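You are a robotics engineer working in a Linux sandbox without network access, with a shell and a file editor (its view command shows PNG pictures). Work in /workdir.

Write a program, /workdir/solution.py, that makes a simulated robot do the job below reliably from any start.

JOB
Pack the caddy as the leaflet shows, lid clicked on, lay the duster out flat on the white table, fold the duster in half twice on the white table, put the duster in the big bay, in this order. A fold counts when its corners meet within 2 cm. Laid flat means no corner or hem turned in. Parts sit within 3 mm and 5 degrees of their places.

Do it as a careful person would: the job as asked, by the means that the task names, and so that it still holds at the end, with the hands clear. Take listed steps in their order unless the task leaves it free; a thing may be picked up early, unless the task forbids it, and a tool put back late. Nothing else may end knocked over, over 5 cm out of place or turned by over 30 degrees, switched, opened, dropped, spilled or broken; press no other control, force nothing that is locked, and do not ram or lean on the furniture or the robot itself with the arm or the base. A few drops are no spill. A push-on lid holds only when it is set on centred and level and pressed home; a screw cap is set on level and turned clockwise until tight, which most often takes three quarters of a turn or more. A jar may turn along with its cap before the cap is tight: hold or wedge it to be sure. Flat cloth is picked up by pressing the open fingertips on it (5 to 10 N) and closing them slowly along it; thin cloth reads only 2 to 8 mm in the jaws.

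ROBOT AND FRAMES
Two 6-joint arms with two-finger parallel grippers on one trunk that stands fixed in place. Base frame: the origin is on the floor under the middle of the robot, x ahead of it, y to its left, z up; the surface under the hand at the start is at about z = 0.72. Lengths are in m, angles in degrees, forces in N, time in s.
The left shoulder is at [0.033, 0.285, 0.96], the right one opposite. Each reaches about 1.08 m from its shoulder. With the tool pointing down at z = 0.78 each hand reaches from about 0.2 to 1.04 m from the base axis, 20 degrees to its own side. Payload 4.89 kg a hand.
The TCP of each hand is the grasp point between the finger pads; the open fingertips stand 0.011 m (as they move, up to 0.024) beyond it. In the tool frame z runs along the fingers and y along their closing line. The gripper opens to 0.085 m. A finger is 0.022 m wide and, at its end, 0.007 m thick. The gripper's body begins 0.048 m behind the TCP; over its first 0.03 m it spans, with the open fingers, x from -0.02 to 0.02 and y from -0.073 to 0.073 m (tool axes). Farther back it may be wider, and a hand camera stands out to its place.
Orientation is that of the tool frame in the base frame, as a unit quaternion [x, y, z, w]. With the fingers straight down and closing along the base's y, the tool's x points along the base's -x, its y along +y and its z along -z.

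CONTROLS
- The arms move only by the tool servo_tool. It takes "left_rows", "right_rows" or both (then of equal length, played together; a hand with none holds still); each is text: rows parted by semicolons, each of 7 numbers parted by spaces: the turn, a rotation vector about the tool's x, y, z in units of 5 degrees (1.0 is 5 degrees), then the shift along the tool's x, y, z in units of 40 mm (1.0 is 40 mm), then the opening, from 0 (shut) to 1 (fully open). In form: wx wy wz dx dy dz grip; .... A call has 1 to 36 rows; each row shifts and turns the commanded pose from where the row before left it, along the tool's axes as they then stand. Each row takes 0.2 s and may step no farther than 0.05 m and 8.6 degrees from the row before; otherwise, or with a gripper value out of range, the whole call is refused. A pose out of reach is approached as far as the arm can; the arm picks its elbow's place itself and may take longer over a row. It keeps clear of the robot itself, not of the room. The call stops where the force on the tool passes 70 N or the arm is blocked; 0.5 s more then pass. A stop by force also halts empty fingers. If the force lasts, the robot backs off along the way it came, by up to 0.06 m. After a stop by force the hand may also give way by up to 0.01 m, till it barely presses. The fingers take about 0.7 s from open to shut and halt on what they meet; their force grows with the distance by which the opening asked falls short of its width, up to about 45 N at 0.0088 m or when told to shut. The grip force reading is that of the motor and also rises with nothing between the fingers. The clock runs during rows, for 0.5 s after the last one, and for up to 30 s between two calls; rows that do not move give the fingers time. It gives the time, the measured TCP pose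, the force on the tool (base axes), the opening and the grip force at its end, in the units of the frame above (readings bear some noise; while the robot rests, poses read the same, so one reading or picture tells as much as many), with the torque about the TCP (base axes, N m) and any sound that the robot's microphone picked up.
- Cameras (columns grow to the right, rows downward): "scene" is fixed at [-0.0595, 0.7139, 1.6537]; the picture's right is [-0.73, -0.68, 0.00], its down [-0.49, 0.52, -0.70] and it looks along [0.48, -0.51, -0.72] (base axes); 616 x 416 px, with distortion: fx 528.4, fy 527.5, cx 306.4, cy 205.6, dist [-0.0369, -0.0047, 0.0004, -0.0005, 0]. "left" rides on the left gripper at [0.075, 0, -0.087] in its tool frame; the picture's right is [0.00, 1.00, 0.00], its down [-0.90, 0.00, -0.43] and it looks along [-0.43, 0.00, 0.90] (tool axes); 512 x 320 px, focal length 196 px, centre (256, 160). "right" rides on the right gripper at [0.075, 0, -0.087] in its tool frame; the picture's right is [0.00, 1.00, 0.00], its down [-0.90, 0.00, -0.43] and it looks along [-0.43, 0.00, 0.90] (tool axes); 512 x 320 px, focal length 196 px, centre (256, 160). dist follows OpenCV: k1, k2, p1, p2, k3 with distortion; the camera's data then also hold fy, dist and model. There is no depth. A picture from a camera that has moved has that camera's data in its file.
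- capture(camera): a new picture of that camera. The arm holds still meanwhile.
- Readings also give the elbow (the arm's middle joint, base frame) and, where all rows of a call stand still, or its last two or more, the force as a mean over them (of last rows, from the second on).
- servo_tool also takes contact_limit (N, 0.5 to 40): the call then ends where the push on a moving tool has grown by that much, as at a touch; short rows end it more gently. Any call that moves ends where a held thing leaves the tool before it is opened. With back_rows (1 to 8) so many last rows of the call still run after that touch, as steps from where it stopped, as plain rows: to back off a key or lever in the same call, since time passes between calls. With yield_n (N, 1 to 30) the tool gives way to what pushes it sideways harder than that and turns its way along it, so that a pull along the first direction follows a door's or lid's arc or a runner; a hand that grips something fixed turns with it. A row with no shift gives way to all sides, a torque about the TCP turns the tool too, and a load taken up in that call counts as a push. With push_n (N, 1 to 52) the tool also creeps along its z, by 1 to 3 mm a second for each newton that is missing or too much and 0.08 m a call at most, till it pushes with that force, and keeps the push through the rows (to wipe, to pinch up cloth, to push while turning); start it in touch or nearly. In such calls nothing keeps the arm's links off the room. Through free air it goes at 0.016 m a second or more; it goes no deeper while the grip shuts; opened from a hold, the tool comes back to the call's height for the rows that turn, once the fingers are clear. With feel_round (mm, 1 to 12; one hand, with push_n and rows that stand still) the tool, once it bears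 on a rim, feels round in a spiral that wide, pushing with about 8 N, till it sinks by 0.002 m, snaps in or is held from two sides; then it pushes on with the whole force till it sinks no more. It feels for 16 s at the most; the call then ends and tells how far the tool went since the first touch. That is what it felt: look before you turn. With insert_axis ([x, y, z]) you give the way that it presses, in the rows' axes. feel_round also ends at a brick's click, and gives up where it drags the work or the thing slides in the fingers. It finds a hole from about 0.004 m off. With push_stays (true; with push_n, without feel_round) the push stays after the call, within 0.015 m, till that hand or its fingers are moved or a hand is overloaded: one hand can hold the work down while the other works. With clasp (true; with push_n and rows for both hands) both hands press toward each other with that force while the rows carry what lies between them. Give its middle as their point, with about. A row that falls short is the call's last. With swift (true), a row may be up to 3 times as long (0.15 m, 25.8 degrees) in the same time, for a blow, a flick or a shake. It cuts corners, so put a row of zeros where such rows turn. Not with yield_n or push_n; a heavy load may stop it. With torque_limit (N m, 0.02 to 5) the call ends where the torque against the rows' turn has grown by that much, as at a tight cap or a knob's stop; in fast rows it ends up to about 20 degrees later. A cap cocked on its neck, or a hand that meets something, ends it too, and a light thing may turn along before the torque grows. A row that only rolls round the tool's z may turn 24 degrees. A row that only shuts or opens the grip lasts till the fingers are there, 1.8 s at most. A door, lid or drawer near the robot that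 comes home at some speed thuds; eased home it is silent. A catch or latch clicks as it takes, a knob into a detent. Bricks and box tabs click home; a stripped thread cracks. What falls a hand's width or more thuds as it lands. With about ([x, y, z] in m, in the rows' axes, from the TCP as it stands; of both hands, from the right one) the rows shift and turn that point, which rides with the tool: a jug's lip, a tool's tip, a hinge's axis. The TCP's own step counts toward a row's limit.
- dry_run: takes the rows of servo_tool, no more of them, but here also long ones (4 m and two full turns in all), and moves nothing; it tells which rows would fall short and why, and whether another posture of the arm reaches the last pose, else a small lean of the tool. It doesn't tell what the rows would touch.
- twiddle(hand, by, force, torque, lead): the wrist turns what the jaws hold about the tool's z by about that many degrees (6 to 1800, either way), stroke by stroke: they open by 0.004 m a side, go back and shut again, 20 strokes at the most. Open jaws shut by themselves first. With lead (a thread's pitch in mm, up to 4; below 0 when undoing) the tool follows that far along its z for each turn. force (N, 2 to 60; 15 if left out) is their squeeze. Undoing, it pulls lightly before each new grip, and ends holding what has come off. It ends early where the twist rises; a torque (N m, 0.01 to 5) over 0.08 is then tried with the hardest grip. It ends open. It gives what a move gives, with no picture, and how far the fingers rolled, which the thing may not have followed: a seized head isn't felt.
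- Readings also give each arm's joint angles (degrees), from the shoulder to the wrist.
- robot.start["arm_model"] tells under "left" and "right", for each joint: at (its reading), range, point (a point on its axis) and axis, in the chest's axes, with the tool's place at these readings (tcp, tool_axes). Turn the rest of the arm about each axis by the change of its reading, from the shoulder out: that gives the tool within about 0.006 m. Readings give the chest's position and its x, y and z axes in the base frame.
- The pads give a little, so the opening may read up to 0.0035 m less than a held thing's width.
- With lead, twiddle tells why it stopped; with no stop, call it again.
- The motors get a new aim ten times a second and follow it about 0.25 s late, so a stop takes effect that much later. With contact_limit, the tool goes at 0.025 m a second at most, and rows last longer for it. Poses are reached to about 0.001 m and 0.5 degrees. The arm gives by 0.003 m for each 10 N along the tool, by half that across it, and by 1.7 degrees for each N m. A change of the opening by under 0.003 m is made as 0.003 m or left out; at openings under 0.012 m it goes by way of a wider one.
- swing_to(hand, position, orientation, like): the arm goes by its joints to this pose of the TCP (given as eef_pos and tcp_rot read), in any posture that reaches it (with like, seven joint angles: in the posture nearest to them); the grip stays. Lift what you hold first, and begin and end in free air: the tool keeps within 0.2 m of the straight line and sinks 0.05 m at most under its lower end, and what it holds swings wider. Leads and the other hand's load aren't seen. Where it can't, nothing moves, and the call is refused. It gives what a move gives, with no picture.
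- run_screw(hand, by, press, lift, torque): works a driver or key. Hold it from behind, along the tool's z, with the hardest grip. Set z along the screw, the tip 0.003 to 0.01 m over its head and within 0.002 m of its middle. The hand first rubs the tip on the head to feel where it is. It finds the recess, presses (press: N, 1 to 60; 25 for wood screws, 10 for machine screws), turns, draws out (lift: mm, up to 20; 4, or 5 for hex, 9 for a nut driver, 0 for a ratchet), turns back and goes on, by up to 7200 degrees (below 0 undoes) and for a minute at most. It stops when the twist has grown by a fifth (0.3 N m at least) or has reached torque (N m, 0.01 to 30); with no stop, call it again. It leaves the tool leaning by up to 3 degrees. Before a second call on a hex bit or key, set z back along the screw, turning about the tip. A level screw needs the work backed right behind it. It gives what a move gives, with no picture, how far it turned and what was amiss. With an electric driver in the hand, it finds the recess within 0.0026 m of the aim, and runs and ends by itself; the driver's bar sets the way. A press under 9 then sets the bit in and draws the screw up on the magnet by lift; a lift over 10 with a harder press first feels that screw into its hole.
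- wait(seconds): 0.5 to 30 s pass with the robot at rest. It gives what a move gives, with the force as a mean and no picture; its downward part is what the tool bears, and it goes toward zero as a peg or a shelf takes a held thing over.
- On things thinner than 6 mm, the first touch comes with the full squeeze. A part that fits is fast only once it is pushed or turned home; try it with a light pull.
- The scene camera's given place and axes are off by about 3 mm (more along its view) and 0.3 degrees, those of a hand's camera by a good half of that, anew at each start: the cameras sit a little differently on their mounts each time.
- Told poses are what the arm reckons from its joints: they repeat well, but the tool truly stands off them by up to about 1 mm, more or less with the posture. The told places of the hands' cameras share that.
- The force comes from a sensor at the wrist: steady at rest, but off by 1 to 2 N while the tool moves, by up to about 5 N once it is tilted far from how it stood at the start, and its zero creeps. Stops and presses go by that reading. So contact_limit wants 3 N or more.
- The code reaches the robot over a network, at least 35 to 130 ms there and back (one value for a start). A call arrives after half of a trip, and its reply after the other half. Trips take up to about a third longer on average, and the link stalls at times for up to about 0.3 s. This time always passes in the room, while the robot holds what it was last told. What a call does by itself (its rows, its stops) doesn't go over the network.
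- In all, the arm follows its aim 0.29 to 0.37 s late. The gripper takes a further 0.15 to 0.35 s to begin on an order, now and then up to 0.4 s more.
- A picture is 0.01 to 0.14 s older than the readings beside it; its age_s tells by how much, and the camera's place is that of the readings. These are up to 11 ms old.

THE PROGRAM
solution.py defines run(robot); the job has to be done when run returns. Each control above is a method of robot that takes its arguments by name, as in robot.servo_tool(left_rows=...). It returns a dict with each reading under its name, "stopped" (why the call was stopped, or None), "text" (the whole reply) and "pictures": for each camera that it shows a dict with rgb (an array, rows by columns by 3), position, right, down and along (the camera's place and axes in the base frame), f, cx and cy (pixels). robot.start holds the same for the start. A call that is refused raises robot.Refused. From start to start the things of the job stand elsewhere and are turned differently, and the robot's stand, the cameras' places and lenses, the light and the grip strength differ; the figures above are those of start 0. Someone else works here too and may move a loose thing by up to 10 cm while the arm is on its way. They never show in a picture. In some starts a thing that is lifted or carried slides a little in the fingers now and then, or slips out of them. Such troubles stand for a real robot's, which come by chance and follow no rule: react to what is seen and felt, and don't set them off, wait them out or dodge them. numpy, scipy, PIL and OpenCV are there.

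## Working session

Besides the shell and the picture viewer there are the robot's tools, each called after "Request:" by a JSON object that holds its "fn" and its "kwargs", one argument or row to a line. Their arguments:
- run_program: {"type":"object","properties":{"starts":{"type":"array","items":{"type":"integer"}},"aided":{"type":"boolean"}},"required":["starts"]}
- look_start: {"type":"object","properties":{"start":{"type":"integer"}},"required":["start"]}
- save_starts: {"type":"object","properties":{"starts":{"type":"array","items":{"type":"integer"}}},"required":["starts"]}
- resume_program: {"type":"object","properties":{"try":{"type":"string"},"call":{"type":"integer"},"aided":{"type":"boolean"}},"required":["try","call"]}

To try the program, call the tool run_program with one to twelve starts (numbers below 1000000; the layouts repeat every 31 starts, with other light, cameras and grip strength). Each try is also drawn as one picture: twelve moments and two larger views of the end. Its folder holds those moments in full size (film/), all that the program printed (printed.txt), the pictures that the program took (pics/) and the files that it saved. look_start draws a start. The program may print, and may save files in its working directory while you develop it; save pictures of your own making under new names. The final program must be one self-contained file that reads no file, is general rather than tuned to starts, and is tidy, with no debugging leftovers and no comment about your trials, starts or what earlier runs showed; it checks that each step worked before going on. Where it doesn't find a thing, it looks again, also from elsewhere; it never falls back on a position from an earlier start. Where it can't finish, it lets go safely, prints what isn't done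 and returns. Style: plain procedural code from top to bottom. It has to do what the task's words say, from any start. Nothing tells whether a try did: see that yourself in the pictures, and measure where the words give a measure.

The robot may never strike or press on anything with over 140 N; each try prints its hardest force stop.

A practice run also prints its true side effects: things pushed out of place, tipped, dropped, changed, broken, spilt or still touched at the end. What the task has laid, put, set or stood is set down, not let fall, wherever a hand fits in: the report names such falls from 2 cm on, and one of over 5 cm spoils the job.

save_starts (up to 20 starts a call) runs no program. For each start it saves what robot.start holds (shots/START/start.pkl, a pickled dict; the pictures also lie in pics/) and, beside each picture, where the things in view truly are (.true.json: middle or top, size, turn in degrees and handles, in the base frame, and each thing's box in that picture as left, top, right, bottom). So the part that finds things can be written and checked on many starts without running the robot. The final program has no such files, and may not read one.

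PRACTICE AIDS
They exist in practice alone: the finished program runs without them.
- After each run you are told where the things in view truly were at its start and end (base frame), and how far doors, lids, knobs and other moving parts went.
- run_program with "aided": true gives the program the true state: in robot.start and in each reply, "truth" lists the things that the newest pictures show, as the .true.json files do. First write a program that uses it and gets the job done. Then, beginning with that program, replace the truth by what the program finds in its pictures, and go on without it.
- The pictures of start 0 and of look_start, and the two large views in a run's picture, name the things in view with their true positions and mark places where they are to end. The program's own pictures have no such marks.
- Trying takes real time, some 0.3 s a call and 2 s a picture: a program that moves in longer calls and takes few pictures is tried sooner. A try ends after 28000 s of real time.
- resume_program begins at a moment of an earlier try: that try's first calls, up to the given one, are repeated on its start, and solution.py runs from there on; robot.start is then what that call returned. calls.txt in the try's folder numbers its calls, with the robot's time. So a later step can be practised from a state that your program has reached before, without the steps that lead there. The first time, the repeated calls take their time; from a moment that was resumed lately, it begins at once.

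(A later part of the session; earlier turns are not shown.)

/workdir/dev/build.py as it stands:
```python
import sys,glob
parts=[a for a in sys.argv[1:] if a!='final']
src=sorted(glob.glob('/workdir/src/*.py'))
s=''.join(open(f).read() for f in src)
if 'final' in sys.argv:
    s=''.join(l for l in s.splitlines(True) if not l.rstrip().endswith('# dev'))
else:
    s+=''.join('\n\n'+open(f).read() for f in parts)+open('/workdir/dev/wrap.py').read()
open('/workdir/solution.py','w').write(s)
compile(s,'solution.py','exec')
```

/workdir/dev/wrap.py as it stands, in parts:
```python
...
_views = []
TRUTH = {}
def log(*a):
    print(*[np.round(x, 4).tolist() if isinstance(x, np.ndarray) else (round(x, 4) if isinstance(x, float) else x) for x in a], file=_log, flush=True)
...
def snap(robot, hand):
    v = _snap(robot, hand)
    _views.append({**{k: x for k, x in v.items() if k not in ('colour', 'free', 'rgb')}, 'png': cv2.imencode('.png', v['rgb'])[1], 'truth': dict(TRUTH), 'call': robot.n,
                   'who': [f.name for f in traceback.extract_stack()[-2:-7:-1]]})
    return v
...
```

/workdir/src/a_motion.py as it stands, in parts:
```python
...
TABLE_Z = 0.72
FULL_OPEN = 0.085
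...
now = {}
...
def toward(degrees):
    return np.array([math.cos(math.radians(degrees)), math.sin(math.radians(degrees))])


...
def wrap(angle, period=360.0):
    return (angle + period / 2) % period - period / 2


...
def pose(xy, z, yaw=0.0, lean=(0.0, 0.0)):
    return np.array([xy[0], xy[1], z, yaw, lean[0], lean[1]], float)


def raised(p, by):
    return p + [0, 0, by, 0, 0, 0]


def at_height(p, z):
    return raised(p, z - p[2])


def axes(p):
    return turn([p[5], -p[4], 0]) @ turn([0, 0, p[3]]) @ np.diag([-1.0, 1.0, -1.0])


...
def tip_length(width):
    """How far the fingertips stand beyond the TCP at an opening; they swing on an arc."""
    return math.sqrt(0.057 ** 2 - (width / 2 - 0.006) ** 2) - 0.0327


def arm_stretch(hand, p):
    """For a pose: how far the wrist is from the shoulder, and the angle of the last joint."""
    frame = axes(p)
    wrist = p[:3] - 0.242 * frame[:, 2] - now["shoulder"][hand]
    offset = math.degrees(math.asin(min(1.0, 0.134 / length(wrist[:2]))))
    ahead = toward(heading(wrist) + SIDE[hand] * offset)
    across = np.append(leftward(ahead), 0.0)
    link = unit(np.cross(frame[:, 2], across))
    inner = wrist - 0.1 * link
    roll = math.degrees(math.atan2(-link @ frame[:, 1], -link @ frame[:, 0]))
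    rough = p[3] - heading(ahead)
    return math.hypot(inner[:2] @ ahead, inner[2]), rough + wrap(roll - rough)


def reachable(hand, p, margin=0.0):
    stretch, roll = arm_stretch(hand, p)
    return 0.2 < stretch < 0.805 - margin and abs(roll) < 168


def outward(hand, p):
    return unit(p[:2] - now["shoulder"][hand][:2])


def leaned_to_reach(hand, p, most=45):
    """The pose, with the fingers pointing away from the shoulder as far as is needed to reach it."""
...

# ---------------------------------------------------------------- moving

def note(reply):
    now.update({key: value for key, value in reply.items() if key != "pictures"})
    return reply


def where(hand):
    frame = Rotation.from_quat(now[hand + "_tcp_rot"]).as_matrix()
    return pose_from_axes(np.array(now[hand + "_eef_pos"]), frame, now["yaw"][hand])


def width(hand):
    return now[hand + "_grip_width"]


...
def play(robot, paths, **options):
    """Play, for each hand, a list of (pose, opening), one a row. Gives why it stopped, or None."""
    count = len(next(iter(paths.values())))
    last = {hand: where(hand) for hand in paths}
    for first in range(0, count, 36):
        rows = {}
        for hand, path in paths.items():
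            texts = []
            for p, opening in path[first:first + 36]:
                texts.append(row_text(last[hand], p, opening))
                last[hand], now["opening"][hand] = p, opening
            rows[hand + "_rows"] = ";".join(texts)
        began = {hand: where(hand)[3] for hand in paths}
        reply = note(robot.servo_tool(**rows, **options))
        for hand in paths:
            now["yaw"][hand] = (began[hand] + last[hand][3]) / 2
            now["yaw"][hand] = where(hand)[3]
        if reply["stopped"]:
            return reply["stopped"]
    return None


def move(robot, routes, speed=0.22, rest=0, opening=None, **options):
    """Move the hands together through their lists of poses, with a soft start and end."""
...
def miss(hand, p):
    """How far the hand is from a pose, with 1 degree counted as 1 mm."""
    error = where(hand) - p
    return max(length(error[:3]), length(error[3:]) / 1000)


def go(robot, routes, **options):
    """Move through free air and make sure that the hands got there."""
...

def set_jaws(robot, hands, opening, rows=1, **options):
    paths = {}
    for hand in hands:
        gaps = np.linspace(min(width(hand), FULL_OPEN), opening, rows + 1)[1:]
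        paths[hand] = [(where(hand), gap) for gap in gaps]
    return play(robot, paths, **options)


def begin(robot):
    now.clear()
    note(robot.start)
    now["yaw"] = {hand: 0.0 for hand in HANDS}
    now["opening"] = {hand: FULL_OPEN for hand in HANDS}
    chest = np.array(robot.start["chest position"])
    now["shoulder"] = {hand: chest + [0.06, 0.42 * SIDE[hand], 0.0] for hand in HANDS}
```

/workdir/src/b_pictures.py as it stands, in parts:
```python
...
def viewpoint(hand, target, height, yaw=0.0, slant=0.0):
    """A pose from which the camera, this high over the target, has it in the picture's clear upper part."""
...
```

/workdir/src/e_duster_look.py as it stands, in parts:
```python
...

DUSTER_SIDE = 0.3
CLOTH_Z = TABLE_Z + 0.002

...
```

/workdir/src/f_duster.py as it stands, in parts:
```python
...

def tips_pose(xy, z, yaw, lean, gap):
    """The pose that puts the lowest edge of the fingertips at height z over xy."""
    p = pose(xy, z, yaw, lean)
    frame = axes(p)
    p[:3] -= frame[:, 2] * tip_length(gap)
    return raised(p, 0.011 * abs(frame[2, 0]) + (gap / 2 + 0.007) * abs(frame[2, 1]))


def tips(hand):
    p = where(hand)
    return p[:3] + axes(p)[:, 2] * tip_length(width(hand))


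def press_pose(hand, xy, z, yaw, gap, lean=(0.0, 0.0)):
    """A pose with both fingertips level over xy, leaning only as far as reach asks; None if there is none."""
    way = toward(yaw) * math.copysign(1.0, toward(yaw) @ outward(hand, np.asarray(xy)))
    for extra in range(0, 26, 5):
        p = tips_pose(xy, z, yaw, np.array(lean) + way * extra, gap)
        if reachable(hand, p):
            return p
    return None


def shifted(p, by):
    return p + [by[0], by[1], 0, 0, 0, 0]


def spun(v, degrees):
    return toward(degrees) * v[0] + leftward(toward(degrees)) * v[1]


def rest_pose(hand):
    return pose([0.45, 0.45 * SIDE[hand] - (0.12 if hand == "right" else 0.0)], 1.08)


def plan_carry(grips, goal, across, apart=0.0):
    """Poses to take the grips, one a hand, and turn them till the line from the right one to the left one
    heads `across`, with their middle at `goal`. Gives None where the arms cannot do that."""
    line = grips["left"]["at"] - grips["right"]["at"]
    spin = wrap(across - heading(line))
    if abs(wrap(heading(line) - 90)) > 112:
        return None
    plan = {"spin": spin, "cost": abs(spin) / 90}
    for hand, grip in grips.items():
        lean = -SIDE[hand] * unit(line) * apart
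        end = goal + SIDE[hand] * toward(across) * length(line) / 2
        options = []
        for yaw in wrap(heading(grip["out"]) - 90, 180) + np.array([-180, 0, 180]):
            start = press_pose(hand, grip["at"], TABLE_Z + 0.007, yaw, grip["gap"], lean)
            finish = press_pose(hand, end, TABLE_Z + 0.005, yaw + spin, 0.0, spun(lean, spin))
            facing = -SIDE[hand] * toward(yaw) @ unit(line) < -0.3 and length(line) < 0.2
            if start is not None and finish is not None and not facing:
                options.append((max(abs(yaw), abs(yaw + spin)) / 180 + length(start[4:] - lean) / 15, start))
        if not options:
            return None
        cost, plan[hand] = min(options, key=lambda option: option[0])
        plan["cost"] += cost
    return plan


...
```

```bash
cd /workdir && python3 - <<'E'
s=open('src/a_motion.py').read()
s=s.replace('''def axes(p):''','''def shifted(p, by):
    return p + [by[0], by[1], 0, 0, 0, 0]


def spun(v, degrees):
    v, (c, s) = np.asarray(v, float), toward(degrees)
    return np.stack([c * v[..., 0] - s * v[..., 1], s * v[..., 0] + c * v[..., 1]], -1)


def axes(p):''')
s=s.replace('''def arm_stretch(hand, p):''','''def tips_pose(xy, z, yaw, lean, gap):
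    """The pose that puts the lowest edge of the fingertips at height z over xy."""
    p = pose(xy, z, yaw, lean)
    frame = axes(p)
    p[:3] -= frame[:, 2] * tip_length(gap)
    return raised(p, 0.011 * abs(frame[2, 0]) + (gap / 2 + 0.007) * abs(frame[2, 1]))


def arm_stretch(hand, p):''')
s=s.replace('''

# ---------------------------------------------------------------- moving
''','''

def level_pose(hand, xy, z, yaw, gap, lean=(0.0, 0.0)):
    """A pose with both fingertips level over xy, leaning only as far as reach asks; None if there is none."""
    way = toward(yaw) * math.copysign(1.0, toward(yaw) @ outward(hand, np.asarray(xy)))
    for extra in range(0, 31, 5):
        p = tips_pose(xy, z, yaw, np.array(lean) + way * extra, gap)
        if reachable(hand, p):
            return p
    return None


def rest_pose(hand):
    return pose([0.45, 0.45 if hand == "left" else -0.57], 1.08)


# ---------------------------------------------------------------- moving
''')
s=s.replace('''def width(hand):''','''def tips(hand):
    p = where(hand)
    return p[:3] + axes(p)[:, 2] * tip_length(width(hand))


def width(hand):''')
s=s.replace('''        began = {hand: where(hand)[3] for hand in paths}
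        reply = note(robot.servo_tool(**rows, **options))
        for hand in paths:
            now["yaw"][hand] = (began[hand] + last[hand][3]) / 2
            now["yaw"][hand] = where(hand)[3]
''','''        reply = note(robot.servo_tool(**rows, **options))
        for hand in paths:
            now["yaw"][hand] = (now["yaw"][hand] + last[hand][3]) / 2
            now["yaw"][hand] = where(hand)[3]
''')
s=s.replace('''def set_jaws(''','''def settle(robot, hand, p):
    """Correct the last fraction of a millimetre."""
    for _ in range(3):
        if miss(hand, p) > 0.0003:
            go(robot, {hand: p}, rest=1)


def set_jaws(''')
open('src/a_motion.py','w').write(s)
s=open('src/f_duster.py').read()
i=s.index('def tips_pose'); j=s.index('def plan_carry')
s=(s[:i]+s[j:]).replace('press_pose','level_pose')
open('src/f_duster.py','w').write(s)
s=open('src/e_duster_look.py').read().replace('DUSTER_SIDE = 0.3\n','DUSTER_SIDE = 0.32\n'); open('src/e_duster_look.py','w').write(s)
E
cat > src/c_things.py <<'E'


# ---------------------------------------------------------------- the caddy and its parts
# A place is [x, y, heading of the thing's length]. The caddy's own axes run from its middle
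# toward the big bay and to the left; seats are given in them.

FLOOR_Z, PLATE_Z, WALL_Z = 0.725, 0.735, 0.748
CADDY_SIZE = (0.302, 0.212)
HOLDER_SIZE = (0.09, 0.044, 0.02)
BAY_MIDDLE = (0.036, 0.0)
PARTS = {
    "tin": {"size": (0.052, 0.052, 0.033), "round": True, "foot": TABLE_Z, "grip": 0.015, "seat": (-0.115, 0.070), "rest": FLOOR_Z},
    "lid": {"size": (0.054, 0.054, 0.011), "round": True, "foot": TABLE_Z, "grip": 0.0025, "seat": (-0.115, 0.070), "rest": 0.75},
    "cork": {"size": (0.05, 0.035, 0.03), "round": False, "foot": TABLE_Z, "grip": 0.014, "seat": (-0.115, 0.007), "rest": FLOOR_Z},
    "brush": {"size": (0.016, 0.016, 0.084), "round": True, "foot": 0.725, "grip": 0.022, "seat": (-0.115, -0.083), "rest": FLOOR_Z},
    "stick": {"size": (0.014, 0.014, 0.06), "round": False, "foot": 0.725, "grip": 0.026, "seat": (-0.115, -0.042), "rest": FLOOR_Z},
}


def in_base(place, points):
    return place[:2] + spun(points, place[2])


def seat_of(name):
    caddy = now["places"]["caddy"]
    return np.append(in_base(caddy, PARTS[name]["seat"]), caddy[2])
E
cat > dev/x5.py <<'E'
TN = {'tin': 'little wax tin', 'lid': 'red wax lid', 'cork': 'cork block', 'brush': 'wax brush', 'stick': 'dark filler stick', 'caddy': 'polishing caddy', 'holder': 'brush holder'}
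def true_place(n):
    t = TRUTH[TN[n]]; return np.array([*t['centre'][:2], wrap(t['yaw'] + 90, 180 if n != 'caddy' else 360)])
H = 'left'
def up_over(robot, p, z=0.86, **kw):
    go(robot, {H: [at_height(where(H), max(z, min(where(H)[2], p[2]))), leaned_to_reach(H, at_height(p, max(z, p[2]))), p]}, **kw)
def tag(v, t): _views[-1]['tag'] = t
def run(robot):
    begin(robot)
    for x in (0.36, 0.58, 0.80):
        go(robot, {'left': viewpoint('left', np.array([x, 0.05]), 0.45), 'right': rest_pose('right')}, rest=1); tag(snap(robot, H), 'survey')
    now['places'] = {n: true_place(n) for n in TN}
    plate = in_base(now['places']['caddy'], [-0.115, 0.0])
    for yaw in (0, -90, 90, 160):
        up_over(robot, pose(plate, 0.81, yaw), 0.81 if yaw else 0.9, rest=1); tag(snap(robot, H), 'caddy')
    for name, part in PARTS.items():
        place = true_place(name); w = part['size'][1]; top = part['foot'] + part['size'][2]
        yaw = {'tin': 0, 'lid': 0, 'cork': place[2], 'brush': true_place('holder')[2], 'stick': true_place('holder')[2]}[name]
        g = level_pose(H, place[:2], part['foot'] + part['grip'], yaw, w)
        if g is None: log('UNREACHABLE', name); continue
        hov = raised(g, top + 0.04 - g[2])
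        up_over(robot, leaned_to_reach(H, hov + [0, 0, 0, 60, 0, 0]), rest=1, opening=FULL_OPEN); tag(snap(robot, H), name)
        go(robot, {H: hov}, rest=1); tag(snap(robot, H), name)
        move(robot, {H: hov}, opening=min(FULL_OPEN, w + 0.022), rest=2)
        move(robot, {H: g}, contact_limit=5); settle(robot, H, g)
        set_jaws(robot, [H], w - 0.004, 2); move(robot, {H: where(H)}, rest=1)
        log('HOLD', name, width(H), now['left_gripper_force'], miss(H, g))
        seat = seat_of(name); to = 90 if name == 'stick' else 0
        spin = seat[2] + to - yaw
        s = pose(seat[:2] + spun(g[:2] - place[:2], spin), g[2] + part['rest'] - part['foot'], g[3] + spin, spun(g[4:], spin))
        lift = 0.82 - part['foot'] if name in ('tin', 'lid', 'cork') else 0.045
        go(robot, {H: [raised(g, lift), at_height(s, g[2] + lift), raised(s, 0.03)]}, rest=1); tag(snap(robot, H), 'held ' + name)
        go(robot, {H: raised(s, 0.014)}); settle(robot, H, raised(s, 0.014))
        move(robot, {H: raised(s, -0.002)}, contact_limit=5)
        log('DEPTH', name, where(H)[2] - s[2])
        if where(H)[2] - s[2] > 0.002:
            play(robot, {H: [(where(H), now['opening'][H])] * 2}, push_n=14, feel_round=6, insert_axis=list(axes(where(H)).T @ [0, 0, -1.0]))
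            log('FELT', name, where(H)[:3] - s[:3])
        set_jaws(robot, [H], w + 0.007, 1)
        go(robot, {H: raised(hov, 0) * [0, 0, 1, 0, 0, 0] + where(H) * [1, 1, 0, 1, 1, 1] + [0, 0, part['rest'] - part['foot'], 0, 0, 0]})
        set_jaws(robot, [H], FULL_OPEN); tag(snap(robot, H), 'seated ' + name)
        log('SEATED', name, TRUTH[TN[name]]['centre'], TRUTH[TN[name]]['tilt'], TRUTH[TN[name]]['foot_top_z'], TRUTH['polishing caddy']['centre'])
        if name == 'lid':
            p = tips_pose(seat[:2], 0.768, 0, (0, 0), 0.02)
            go(robot, {H: p}, opening=0.02, rest=2)
            play(robot, {H: [(p, 0.02)] * 8}, push_n=30)
            go(robot, {H: raised(p, 0.03)}, opening=0.02); set_jaws(robot, [H], FULL_OPEN); tag(snap(robot, H), 'pressed')
            log('PRESSED', TRUTH[TN[name]]['centre'], TRUTH[TN[name]]['tilt'], TRUTH[TN[name]]['foot_top_z'])
    for yaw in (90, 0):
        up_over(robot, pose(plate, 0.86, yaw), rest=1); tag(snap(robot, H), 'packed')
E
python3 dev/build.py dev/x5.py
```

```text
(no output)
```

Request:
{"fn": "run_program", "kwargs": {
  "starts": [0,3,6,17,20,24,29,41],
  "aided": true
}}

```text
start 0: the program ran to its end; ended at 126 s after 65 calls; force stops 0; side effects: wk caddy is still touched; picture: runs/011_start0/film.png
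truly, at the start (base frame, m): little wax tin middle [0.292, 0.03, 0.736], turned 120.0 degrees; cork block middle [0.388, 0.03, 0.735], turned -6.0 degrees; dark filler stick middle [0.547, 0.043, 0.755], turned -90.0 degrees; wax brush middle [0.497, 0.043, 0.767], turned -90.0 degrees; red wax lid middle [0.557, -0.062, 0.725], turned 7.0 degrees; duster middle [0.465, -0.225, 0.744], its own corners [[0.506, -0.272, 0.721], [0.454, -0.365, 0.721], [0.537, -0.259, 0.735], [0.399, -0.083, 0.721]], 21% lying open; white table top [0.517, -0.06, 0.72], turned -90.0 degrees; big bay top [0.444, 0.21, 0.725], turned -90.0 degrees; caddy leaflet middle [0.718, 0.281, 0.853], turned -91.0 degrees; brush holder middle [0.522, 0.043, 0.73], turned -90.0 degrees; polishing caddy middle [0.408, 0.21, 0.734], turned -90.0 degrees
truly, at the end (base frame, m): little wax tin middle [0.293, 0.289, 0.78], turned 116.0 degrees; cork block middle [0.388, 0.03, 0.735], turned -6.0 degrees; dark filler stick middle [0.547, 0.043, 0.755], turned -90.0 degrees; wax brush middle [0.497, 0.043, 0.767], turned -90.0 degrees; red wax lid middle [0.293, 0.291, 0.795], turned 0.0 degrees; duster middle [0.465, -0.225, 0.744], its own corners [[0.506, -0.272, 0.721], [0.454, -0.365, 0.721], [0.537, -0.259, 0.735], [0.399, -0.083, 0.721]], 21% lying open; white table top [0.517, -0.06, 0.72], turned -90.0 degrees; big bay top [0.353, 0.248, 0.727], turned -95.0 degrees; brush holder middle [0.522, 0.043, 0.73], turned -90.0 degrees; polishing caddy middle [0.317, 0.25, 0.736], turned -95.0 degrees; caddy leaflet middle [0.409, 0.37, 0.768], turned -85.0 degrees; upright divider middle [0.453, -0.875, 0.768], turned -90.0 degrees
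<run_path>.Trouble: the arm did not get where it was sent

start 3: the program ran to its end; ended at 90 s after 61 calls; force stops 0; side effects: none; picture: runs/011_start3/film.png
truly, at the start (base frame, m): little wax tin middle [0.571, 0.244, 0.736], turned -88.0 degrees; cork block middle [0.653, 0.251, 0.735], turned 77.0 degrees; dark filler stick middle [0.884, 0.192, 0.755], turned -56.0 degrees; wax brush middle [0.843, 0.164, 0.767], turned -56.0 degrees; red wax lid middle [0.675, 0.168, 0.725], turned 48.0 degrees; duster middle [0.675, -0.049, 0.745], its own corners [[0.736, -0.051, 0.721], [0.725, -0.161, 0.721], [0.719, -0.049, 0.765], [0.594, 0.073, 0.725]], 18% lying open; white table top [0.817, 0.14, 0.72], turned -90.0 degrees; big bay top [0.744, 0.41, 0.725], turned -90.0 degrees; polishing caddy middle [0.708, 0.41, 0.734], turned -90.0 degrees; brush holder middle [0.864, 0.178, 0.73], turned -56.0 degrees
truly, at the end (base frame, m): little wax tin middle [0.594, 0.48, 0.742], turned -88.0 degrees; cork block middle [0.653, 0.251, 0.735], turned 77.0 degrees; dark filler stick middle [0.884, 0.192, 0.755], turned -56.0 degrees; wax brush middle [0.843, 0.164, 0.767], turned -56.0 degrees; red wax lid middle [0.594, 0.48, 0.759], turned 52.0 degrees; duster middle [0.675, -0.049, 0.745], its own corners [[0.736, -0.051, 0.721], [0.725, -0.161, 0.721], [0.719, -0.049, 0.765], [0.594, 0.073, 0.725]], 18% lying open; white table top [0.817, 0.14, 0.72], turned -90.0 degrees; big bay top [0.744, 0.41, 0.725], turned -90.0 degrees; polishing caddy middle [0.708, 0.41, 0.734], turned -90.0 degrees; corner cap middle [0.588, -0.675, 0.739], turned -90.0 degrees; corner cap middle [0.588, -0.717, 0.739], turned -90.0 degrees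; corner cap middle [0.588, -0.759, 0.739], turned -90.0 degrees; caddy leaflet middle [1.012, 0.502, 0.853], turned -86.0 degrees; brush holder middle [0.864, 0.178, 0.73], turned -56.0 degrees; corner cap middle [0.588, -0.801, 0.739], turned -90.0 degrees; upright divider middle [0.753, -0.675, 0.768], turned -90.0 degrees
<run_path>.Trouble: the arm did not get where it was sent (stopped in row 1 (left hand): the held thing left the tool; the commanded pose is now the measured one)

start 6: the program ran to its end; ended at 193 s after 133 calls; force stops 0; side effects: none; picture: runs/011_start6/film.png
truly, at the start (base frame, m): little wax tin middle [0.734, 0.093, 0.736], turned 93.0 degrees; cork block middle [0.645, 0.155, 0.735], turned -141.0 degrees; dark filler stick middle [0.879, 0.121, 0.755], turned -80.0 degrees; wax brush middle [0.83, 0.112, 0.767], turned -80.0 degrees; red wax lid middle [0.918, 0.012, 0.725], turned 179.0 degrees; duster middle [0.748, -0.14, 0.746], its own corners [[0.792, -0.145, 0.721], [0.767, -0.24, 0.721], [0.771, -0.121, 0.777], [0.688, -0.072, 0.721]], 18% lying open; white table top [0.817, 0.04, 0.72], turned -90.0 degrees; big bay top [0.744, 0.31, 0.725], turned -90.0 degrees; polishing caddy middle [0.708, 0.31, 0.734], turned -90.0 degrees; brush holder middle [0.854, 0.117, 0.73], turned -80.0 degrees; caddy leaflet middle [0.993, 0.407, 0.853], turned -91.0 degrees
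truly, at the end (base frame, m): little wax tin middle [0.594, 0.38, 0.742], turned 93.0 degrees; cork block middle [0.593, 0.316, 0.741], turned -90.0 degrees; dark filler stick middle [0.593, 0.268, 0.756], turned 0.0 degrees; wax brush middle [0.593, 0.227, 0.768], turned -90.0 degrees; red wax lid middle [0.594, 0.38, 0.758], turned -180.0 degrees; duster middle [0.748, -0.14, 0.746], its own corners [[0.792, -0.145, 0.721], [0.767, -0.24, 0.721], [0.771, -0.121, 0.777], [0.688, -0.072, 0.721]], 18% lying open; white table top [0.817, 0.04, 0.72], turned -90.0 degrees; big bay top [0.744, 0.31, 0.725], turned -90.0 degrees; polishing caddy middle [0.708, 0.31, 0.734], turned -90.0 degrees; brush holder middle [0.854, 0.117, 0.73], turned -80.0 degrees; caddy leaflet middle [0.993, 0.407, 0.853], turned -91.0 degrees; corner cap middle [0.588, -0.775, 0.739], turned -90.0 degrees; corner cap middle [0.588, -0.817, 0.739], turned -90.0 degrees

start 17: the program ran to its end; ended at 256 s after 136 calls; force stops 0; side effects: none; picture: runs/011_start17/film.png
truly, at the start (base frame, m): little wax tin middle [0.616, 0.1, 0.736], turned -20.0 degrees; cork block middle [0.98, 0.083, 0.735], turned 51.0 degrees; dark filler stick middle [0.774, 0.163, 0.755], turned -87.0 degrees; wax brush middle [0.724, 0.16, 0.767], turned -87.0 degrees; red wax lid middle [0.798, 0.045, 0.725], turned 13.0 degrees; duster middle [0.73, -0.175, 0.746], its own corners [[0.777, -0.214, 0.721], [0.706, -0.269, 0.721], [0.79, -0.238, 0.721], [0.751, -0.086, 0.725]], 16% lying open; white table top [0.817, 0.04, 0.72], turned -90.0 degrees; big bay top [0.744, 0.31, 0.725], turned -90.0 degrees; polishing caddy middle [0.708, 0.31, 0.734], turned -90.0 degrees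; brush holder middle [0.749, 0.162, 0.73], turned -87.0 degrees; caddy leaflet middle [1.022, 0.395, 0.853], turned -91.0 degrees
truly, at the end (base frame, m): little wax tin middle [0.59, 0.39, 0.742], turned -6.0 degrees; cork block middle [0.587, 0.323, 0.747], turned 88.0 degrees; dark filler stick middle [0.588, 0.27, 0.768], turned 0.0 degrees; wax brush middle [0.592, 0.221, 0.78], turned -90.0 degrees; red wax lid middle [0.59, 0.39, 0.758], turned 13.0 degrees; duster middle [0.73, -0.175, 0.746], its own corners [[0.777, -0.214, 0.721], [0.706, -0.269, 0.721], [0.79, -0.238, 0.721], [0.751, -0.086, 0.725]], 16% lying open; white table top [0.817, 0.04, 0.72], turned -90.0 degrees; big bay top [0.738, 0.316, 0.725], turned -92.0 degrees; polishing caddy middle [0.702, 0.317, 0.734], turned -92.0 degrees; brush holder middle [0.749, 0.162, 0.73], turned -87.0 degrees; corner cap middle [0.588, -0.775, 0.739], turned -90.0 degrees; caddy leaflet middle [1.022, 0.395, 0.853], turned -91.0 degrees; corner cap middle [0.588, -0.817, 0.739], turned -90.0 degrees

start 20: the program ran to its end; ended at 93 s after 65 calls; force stops 1, the hardest at 70 N; side effects: none; picture: runs/011_start20/film.png
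truly, at the start (base frame, m): little wax tin middle [0.588, 0.177, 0.736], turned 71.0 degrees; cork block middle [0.943, 0.198, 0.735], turned -178.0 degrees; dark filler stick middle [0.793, 0.175, 0.755], turned -120.0 degrees; wax brush middle [0.749, 0.2, 0.767], turned -120.0 degrees; red wax lid middle [0.878, 0.097, 0.725], turned 140.0 degrees; duster middle [0.671, -0.041, 0.744], its own corners [[0.738, -0.048, 0.721], [0.698, -0.154, 0.721], [0.747, -0.045, 0.734], [0.596, 0.088, 0.735]], 20% lying open; white table top [0.817, 0.09, 0.72], turned -90.0 degrees; big bay top [0.744, 0.36, 0.725], turned -90.0 degrees; polishing caddy middle [0.708, 0.36, 0.734], turned -90.0 degrees; brush holder middle [0.771, 0.187, 0.73], turned -120.0 degrees
truly, at the end (base frame, m): little wax tin middle [0.639, 0.2, 0.736], turned 70.0 degrees; cork block middle [0.943, 0.198, 0.735], turned -178.0 degrees; dark filler stick middle [0.793, 0.175, 0.755], turned -120.0 degrees; wax brush middle [0.749, 0.2, 0.767], turned -120.0 degrees; red wax lid middle [0.593, 0.43, 0.739], turned 140.0 degrees; duster middle [0.671, -0.041, 0.744], its own corners [[0.738, -0.048, 0.721], [0.698, -0.154, 0.721], [0.747, -0.045, 0.734], [0.596, 0.088, 0.735]], 20% lying open; white table top [0.817, 0.09, 0.72], turned -90.0 degrees; big bay top [0.744, 0.36, 0.725], turned -90.0 degrees; brush holder middle [0.771, 0.187, 0.73], turned -120.0 degrees; caddy leaflet middle [1.004, 0.462, 0.853], turned -89.0 degrees; polishing caddy middle [0.708, 0.36, 0.734], turned -90.0 degrees; corner cap middle [0.588, -0.725, 0.739], turned -90.0 degrees; corner cap middle [0.588, -0.767, 0.739], turned -90.0 degrees; corner cap middle [0.588, -0.809, 0.739], turned -90.0 degrees
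<run_path>.Trouble: the arm did not get where it was sent (stopped in row 14 (left hand): the force on the tool passed its limit at 70 N (the readings are from after the stop); the commanded pose is n

start 24: the program ran to its end; ended at 91 s after 62 calls; force stops 0; side effects: none; picture: runs/011_start24/film.png
truly, at the start (base frame, m): little wax tin middle [0.568, 0.054, 0.736], turned -95.0 degrees; cork block middle [0.707, 0.043, 0.735], turned -112.0 degrees; dark filler stick middle [0.839, -0.007, 0.755], turned -61.0 degrees; wax brush middle [0.795, -0.031, 0.767], turned -61.0 degrees; red wax lid middle [0.578, -0.02, 0.725], turned 2.0 degrees; duster middle [0.71, -0.283, 0.748], its own corners [[0.767, -0.275, 0.724], [0.752, -0.372, 0.721], [0.733, -0.254, 0.776], [0.647, -0.235, 0.725]], 17% lying open; white table top [0.817, -0.06, 0.72], turned -90.0 degrees; big bay top [0.744, 0.21, 0.725], turned -90.0 degrees; polishing caddy middle [0.708, 0.21, 0.734], turned -90.0 degrees; brush holder middle [0.817, -0.019, 0.73], turned -61.0 degrees
truly, at the end (base frame, m): little wax tin middle [0.593, 0.28, 0.742], turned -96.0 degrees; cork block middle [0.707, 0.043, 0.735], turned -112.0 degrees; dark filler stick middle [0.839, -0.007, 0.755], turned -61.0 degrees; wax brush middle [0.795, -0.031, 0.767], turned -61.0 degrees; red wax lid middle [0.593, 0.28, 0.758], turned 0.0 degrees; duster middle [0.71, -0.283, 0.748], its own corners [[0.767, -0.275, 0.724], [0.752, -0.372, 0.721], [0.733, -0.254, 0.776], [0.647, -0.235, 0.725]], 17% lying open; white table top [0.817, -0.06, 0.72], turned -90.0 degrees; big bay top [0.744, 0.21, 0.725], turned -90.0 degrees; polishing caddy middle [0.708, 0.21, 0.734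], turned -90.0 degrees; brush holder middle [0.817, -0.019, 0.73], turned -61.0 degrees; caddy leaflet middle [1.014, 0.282, 0.853], turned -91.0 degrees
<run_path>.Trouble: the arm did not get where it was sent (stopped in row 1 (left hand): the held thing left the tool; the commanded pose is now the measured one)

start 29: the program ran to its end; ended at 190 s after 135 calls; force stops 0; side effects: none; picture: runs/011_start29/film.png
truly, at the start (base frame, m): little wax tin middle [0.42, 0.0, 0.736], turned -57.0 degrees; cork block middle [0.573, 0.092, 0.735], turned 103.0 degrees; dark filler stick middle [0.713, 0.028, 0.755], turned -64.0 degrees; wax brush middle [0.668, 0.007, 0.767], turned -64.0 degrees; red wax lid middle [0.481, 0.1, 0.725], turned -28.0 degrees; duster middle [0.609, -0.211, 0.742], its own corners [[0.673, -0.246, 0.721], [0.592, -0.315, 0.721], [0.606, -0.185, 0.776], [0.608, -0.119, 0.721]], 19% lying open; white table top [0.667, -0.01, 0.72], turned -90.0 degrees; big bay top [0.594, 0.26, 0.725], turned -90.0 degrees; polishing caddy middle [0.558, 0.26, 0.734], turned -90.0 degrees; brush holder middle [0.69, 0.017, 0.73], turned -64.0 degrees; caddy leaflet middle [0.868, 0.336, 0.853], turned -88.0 degrees
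truly, at the end (base frame, m): little wax tin middle [0.444, 0.33, 0.742], turned -56.0 degrees; cork block middle [0.443, 0.267, 0.741], turned 90.0 degrees; dark filler stick middle [0.443, 0.218, 0.756], turned 0.0 degrees; wax brush middle [0.443, 0.177, 0.768], turned -90.0 degrees; red wax lid middle [0.444, 0.33, 0.758], turned -26.0 degrees; duster middle [0.609, -0.211, 0.742], its own corners [[0.673, -0.246, 0.721], [0.592, -0.315, 0.721], [0.606, -0.185, 0.776], [0.608, -0.119, 0.721]], 19% lying open; white table top [0.667, -0.01, 0.72], turned -90.0 degrees; big bay top [0.594, 0.26, 0.725], turned -90.0 degrees; polishing caddy middle [0.558, 0.26, 0.734], turned -90.0 degrees; brush holder middle [0.69, 0.017, 0.73], turned -64.0 degrees; corner cap middle [0.438, -0.825, 0.739], turned -90.0 degrees; caddy leaflet middle [0.868, 0.336, 0.853], turned -88.0 degrees; upright divider middle [0.603, -0.825, 0.768], turned -90.0 degrees

start 41: the program ran to its end; ended at 224 s after 133 calls; force stops 0; side effects: none; picture: runs/011_start41/film.png
truly, at the start (base frame, m): little wax tin middle [0.538, 0.064, 0.736], turned -59.0 degrees; cork block middle [0.798, -0.035, 0.735], turned 148.0 degrees; dark filler stick middle [0.744, 0.09, 0.755], turned -89.0 degrees; wax brush middle [0.694, 0.089, 0.767], turned -89.0 degrees; red wax lid middle [0.415, 0.019, 0.725], turned -107.0 degrees; duster middle [0.569, -0.205, 0.748], its own corners [[0.621, -0.214, 0.724], [0.573, -0.305, 0.721], [0.566, -0.164, 0.794], [0.607, -0.137, 0.721]], 18% lying open; white table top [0.667, -0.01, 0.72], turned -90.0 degrees; big bay top [0.594, 0.26, 0.725], turned -90.0 degrees; polishing caddy middle [0.558, 0.26, 0.734],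 turned -90.0 degrees; brush holder middle [0.719, 0.09, 0.73], turned -89.0 degrees; caddy leaflet middle [0.875, 0.353, 0.853], turned -90.0 degrees
truly, at the end (base frame, m): little wax tin middle [0.446, 0.324, 0.742], turned -60.0 degrees; cork block middle [0.445, 0.261, 0.741], turned 90.0 degrees; dark filler stick middle [0.444, 0.213, 0.756], turned 0.0 degrees; wax brush middle [0.444, 0.171, 0.768], turned -85.0 degrees; red wax lid middle [0.446, 0.324, 0.758], turned -103.0 degrees; duster middle [0.569, -0.205, 0.748], its own corners [[0.621, -0.214, 0.724], [0.573, -0.305, 0.721], [0.566, -0.164, 0.794], [0.607, -0.137, 0.721]], 18% lying open; white table top [0.667, -0.01, 0.72], turned -90.0 degrees; big bay top [0.596, 0.254, 0.725], turned -90.0 degrees; polishing caddy middle [0.56, 0.254, 0.734], turned -90.0 degrees; brush holder middle [0.719, 0.09, 0.73], turned -89.0 degrees; corner cap middle [0.438, -0.825, 0.739], turned -90.0 degrees; upright divider middle [0.603, -0.825, 0.768], turned -90.0 degrees; caddy leaflet middle [0.875, 0.353, 0.853], turned -90.0 degrees
```

```bash
cd /workdir; for s in 0 3 6 17 20 24 29 41; do echo == $s; grep -E "^(HOLD|DEPTH|FELT|SEATED|PRESSED|UNREACH)" runs/011_start$s/log.txt | cut -c1-130; done
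```

```text
== 0
HOLD tin 0.0504 8.0 0.0008
DEPTH tin 0.0122
FELT tin [-0.0038, -0.0048, 0.0123]
SEATED tin [0.29, 0.278, 0.782] 9 [0.76, 0.804] [0.317, 0.25, 0.736]
HOLD lid 0.0536 11.7 0.0007
DEPTH lid 0.0025
FELT lid [0.0061, 0.0013, -0.0003]
SEATED lid [0.294, 0.284, 0.797] 9 [0.787, 0.807] [0.317, 0.25, 0.736]
PRESSED [0.293, 0.291, 0.795] 9 [0.785, 0.805]
== 3
HOLD tin 0.0508 4.9 0.0007
DEPTH tin -0.0002
SEATED tin [0.594, 0.48, 0.742] 0 [0.726, 0.759] [0.708, 0.41, 0.734]
HOLD lid 0.0532 5.1 0.0008
DEPTH lid -0.0004
SEATED lid [0.593, 0.479, 0.759] 0 [0.753, 0.764] [0.708, 0.41, 0.734]
== 6
HOLD tin 0.0507 6.0 0.001
DEPTH tin 0.0006
SEATED tin [0.593, 0.38, 0.742] 0 [0.726, 0.759] [0.708, 0.31, 0.734]
HOLD lid 0.0527 6.6 0.0006
DEPTH lid 0.0021
FELT lid [0.0003, -0.0002, -0.0143]
SEATED lid [0.593, 0.38, 0.759] 0 [0.753, 0.764] [0.708, 0.31, 0.734]
PRESSED [0.594, 0.38, 0.758] 0 [0.752, 0.763]
HOLD cork 0.0354 12.2 0.0008
DEPTH cork 0.0003
SEATED cork [0.593, 0.316, 0.741] 0 [0.726, 0.756] [0.708, 0.31, 0.734]
HOLD brush 0.016 12.1 0.001
DEPTH brush 0.0004
SEATED brush [0.593, 0.227, 0.768] 0 [0.726, 0.81] [0.708, 0.31, 0.734]
HOLD stick 0.0139 14.1 0.0009
DEPTH stick 0.0009
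SEATED stick [0.593, 0.268, 0.756] 0 [0.726, 0.786] [0.708, 0.31, 0.734]
== 17
HOLD tin 0.0507 13.9 0.0004
DEPTH tin 0.0012
SEATED tin [0.593, 0.38, 0.742] 0 [0.726, 0.759] [0.708, 0.31, 0.734]
HOLD lid 0.054 18.6 0.0008
DEPTH lid 0.0024
FELT lid [0.0043, 0.0046, -0.0029]
SEATED lid [0.596, 0.384, 0.759] 0 [0.753, 0.764] [0.709, 0.312, 0.734]
PRESSED [0.596, 0.385, 0.758] 0 [0.752, 0.763]
HOLD cork 0.0348 21.7 0.0005
DEPTH cork 0.0136
FELT cork [-0.0067, 0.0005, 0.0127]
SEATED cork [0.587, 0.323, 0.747] 30 [0.725, 0.769] [0.702, 0.317, 0.734]
HOLD brush 0.0159 18.4 0.0008
DEPTH brush 0.0132
FELT brush [-0.0014, -0.0059, 0.0125]
SEATED brush [0.592, 0.221, 0.78] 0 [0.738, 0.822] [0.702, 0.317, 0.734]
HOLD stick 0.0141 23.2 0.0006
DEPTH stick 0.0129
FELT stick [-0.005, 0.0014, 0.0125]
SEATED stick [0.588, 0.27, 0.768] 0 [0.738, 0.798] [0.702, 0.317, 0.734]
== 20
HOLD tin 0.0484 0.1 0.0006
DEPTH tin -0.0019
SEATED tin [0.639, 0.2, 0.736] 0 [0.72, 0.753] [0.708, 0.36, 0.734]
HOLD lid 0.0539 15.5 0.001
DEPTH lid -0.0016
SEATED lid [0.593, 0.43, 0.739] 17 [0.726, 0.752] [0.708, 0.36, 0.734]
PRESSED [0.593, 0.43, 0.739] 17 [0.726, 0.752]
== 24
HOLD tin 0.0504 4.0 0.0005
DEPTH tin 0.0009
SEATED tin [0.593, 0.28, 0.742] 0 [0.726, 0.759] [0.708, 0.21, 0.734]
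HOLD lid 0.0533 6.7 0.0005
DEPTH lid 0.0025
FELT lid [0.0002, 0.0002, -0.014]
SEATED lid [0.592, 0.28, 0.759] 0 [0.753, 0.764] [0.708, 0.21, 0.734]
== 29
HOLD tin 0.0508 9.2 0.0008
DEPTH tin 0.0007
SEATED tin [0.443, 0.33, 0.742] 0 [0.726, 0.759] [0.558, 0.26, 0.734]
HOLD lid 0.0528 9.9 0.0005
DEPTH lid 0.0022
FELT lid [0.0002, 0.0003, -0.0143]
SEATED lid [0.444, 0.33, 0.759] 0 [0.753, 0.764] [0.558, 0.26, 0.734]
PRESSED [0.444, 0.33, 0.758] 0 [0.752, 0.763]
HOLD cork 0.0352 16.0 0.0007
DEPTH cork 0.0014
SEATED cork [0.443, 0.267, 0.741] 0 [0.726, 0.756] [0.558, 0.26, 0.734]
HOLD brush 0.0159 13.1 0.0007
DEPTH brush 0.0007
SEATED brush [0.443, 0.177, 0.768] 0 [0.726, 0.81] [0.558, 0.26, 0.734]
HOLD stick 0.014 15.9 0.0005
DEPTH stick 0.0011
SEATED stick [0.443, 0.218, 0.756] 0 [0.726, 0.786] [0.558, 0.26, 0.734]
== 41
HOLD tin 0.0504 7.9 0.0007
DEPTH tin 0.0006
SEATED tin [0.442, 0.33, 0.742] 0 [0.726, 0.759] [0.558, 0.26, 0.734]
HOLD lid 0.0532 10.4 0.0004
DEPTH lid 0.0016
SEATED lid [0.443, 0.329, 0.759] 0 [0.753, 0.764] [0.558, 0.26, 0.734]
PRESSED [0.443, 0.329, 0.758] 0 [0.752, 0.763]
HOLD cork 0.0352 13.1 0.0004
DEPTH cork 0.0003
SEATED cork [0.444, 0.267, 0.741] 0 [0.726, 0.756] [0.558, 0.26, 0.734]
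HOLD brush 0.0161 11.8 0.0003
DEPTH brush 0.0112
FELT brush [0.0008, -0.0056, -0.0024]
SEATED brush [0.443, 0.171, 0.768] 0 [0.726, 0.81] [0.558, 0.255, 0.734]
HOLD stick 0.0139 14.6 0.0005
DEPTH stick 0.0121
FELT stick [0.0013, -0.0058, 0.0078]
SEATED stick [0.444, 0.213, 0.756] 0 [0.726, 0.786] [0.56, 0.254, 0.734]
```

```bash
cd /workdir && grep -E "feel_round|push_n|sound|click" runs/011_start{6,29,41,17,0,3}/log.txt | cut -c9-420
```

```text
_start6/log.txt:#55 86.5 _run_code {'push_n': 14, 'feel_round': 6, 'insert_axis': [np.float64(0.17337577757191477), np.float64(-0.00017407206583524895), np.float64(0.9848557302723326)]}  L2[0.5898 0.3798 0.7601|-0.1 10.8 -0.0] F[-0.1, -0.5, 1.3] w0.0524 the left tool went since the first touch: [0.0003, 0.0002, -0.0159] stopped in row 2 (left hand): it sank and bears again, or is held from two sides; the comm
_start6/log.txt:#61 94.8 _run_code {'push_n': 30}  L8[0.5937 0.3806 0.7864|0.0 0.2 0.3] F[-3.9, -2.0, 28.0] w0.0207 heard: snap
_start29/log.txt:#55 82.5 _run_code {'push_n': 14, 'feel_round': 6, 'insert_axis': [np.float64(-0.006003915945176769), np.float64(0.001987972168389642), np.float64(0.9999800002799963)]}  L2[0.4432 0.3303 0.7585|0.2 -0.3 -0.0] F[-0.7, 0.6, 2.8] w0.0524 the left tool went since the first touch: [-0.0003, 0.0001, -0.0152] stopped in row 2 (left hand): it sank and bears again, or is held from two sides; the comma
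_start29/log.txt:#61 90.6 _run_code {'push_n': 30}  L8[0.4441 0.3296 0.7866|-0.3 0.0 0.3] F[-6.0, 0.3, 29.1] w0.0208 heard: snap
_start41/log.txt:#58 85.8 _run_code {'push_n': 30}  L8[0.4442 0.3297 0.7866|-0.2 0.1 0.2] F[-2.8, -0.2, 28.2] w0.0208 heard: snap
_start41/log.txt:#102 166.2 _run_code {'push_n': 14, 'feel_round': 6, 'insert_axis': [np.float64(0.0), np.float64(0.0), np.float64(1.0)]}  L2[0.4438 0.1714 0.7689|-0.1 0.8 -0.2] F[4.6, 1.4, 6.5] w0.0161 the left tool went since the first touch: [0.0003, -0.0059, -0.0028]
_start41/log.txt:#125 214.4 _run_code {'push_n': 14, 'feel_round': 6, 'insert_axis': [np.float64(0.001420419023611966), np.float64(-0.004241251169094882), np.float64(0.9999899970491294)]}  L2[0.4443 0.2122 0.7831|90.2 -0.2 0.1] F[-0.3, 0.0, 0.0] w0.0139 the left tool went since the first touch: [0.0011, -0.0061, -0.0043]
_start17/log.txt:#55 96.5 _run_code {'push_n': 14, 'feel_round': 6, 'insert_axis': [np.float64(-0.006003915945176769), np.float64(0.003993944084782812), np.float64(0.999974000363995)]}  L2[0.5973 0.3846 0.7699|0.6 0.0 -0.2] F[-4.0, 1.9, 7.5] w0.0540 the left tool went since the first touch: [0.0043, 0.0041, -0.0052]
_start17/log.txt:#61 105.5 _run_code {'push_n': 30}  L8[0.5929 0.3800 0.7863|-0.2 0.1 0.1] F[-6.6, 0.2, 27.9] w0.0204 heard: snap
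_start17/log.txt:#82 150.6 _run_code {'push_n': 14, 'feel_round': 6, 'insert_axis': [np.float64(0.3370473091684777), np.float64(-0.002313230638699743), np.float64(0.9414848699508138)]}  L2[0.5784 0.3175 0.7772|0.2 20.1 -0.1] F[5.7, -5.6, 8.9] w0.0348 the left tool went since the first touch: [-0.0064, 0.0009, -0.0005]
_start17/log.txt:#105 198.6 _run_code {'push_n': 14, 'feel_round': 6, 'insert_axis': [np.float64(0.002005977934242723), np.float64(0.0019939780662412716), np.float64(0.9999960000439995)]}  L2[0.5916 0.2211 0.7838|-0.5 0.5 -0.1] F[2.9, -0.1, 7.0] w0.0159 the left tool went since the first touch: [-0.002, -0.0062, -0.0004]
_start17/log.txt:#128 246.5 _run_code {'push_n': 14, 'feel_round': 6, 'insert_axis': [np.float64(-0.0014144200827645823), np.float64(-0.0042432602482937445), np.float64(0.9999899970291178)]}  L2[0.5880 0.2694 0.7878|89.9 -0.2 -0.3] F[-0.2, -2.4, 7.2] w0.0141 the left tool went since the first touch: [-0.0058, 0.0016, 0.0]
_start0/log.txt:#33 66.2 _run_code {'push_n': 14, 'feel_round': 6, 'insert_axis': [np.float64(-0.005999940000599993), np.float64(-5.999940000601446e-06), np.float64(0.9999820001799982)]}  L2[0.2892 0.2752 0.7730|0.1 0.0 0.0] F[2.3, -0.5, 6.3] w0.0512 left hand out of reach, approached as far as the arm can: row 1, 2 (row 1: the arm would meet the robot's body; short by 0.0 m and 0.0 degrees) the left tool wen
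_start0/log.txt:#54 110.7 _run_code {'push_n': 14, 'feel_round': 6, 'insert_axis': [np.float64(-0.003999980000099999), np.float64(-0.0019999900000499987), np.float64(0.9999900000499997)]}  L2[0.2991 0.2813 0.7725|-0.5 0.0 0.1] F[-1.5, 2.8, 7.3] w0.0520 left hand out of reach, approached as far as the arm can: row 1, 2 (row 1: the arm would meet the robot's body; short by 0.0 m and 0.0 degrees) the left tool w
_start0/log.txt:#60 118.0 _run_code {'push_n': 30}  L8[0.2936 0.2804 0.7772|0.0 0.1 0.1] F[-5.1, 1.0, 21.9] w0.0524 left hand out of reach, approached as far as the arm can: row 4 (row 4: the arm would meet the robot's body; short by 0.0 m and 0.0 degrees) heard: snap
_start3/log.txt:#60 89.0 _run_code {'push_n': 30}  L8[0.5939 0.4804 0.7875|-0.1 -0.1 0.2] F[-3.4, -1.7, 31.1] w0.0217
```

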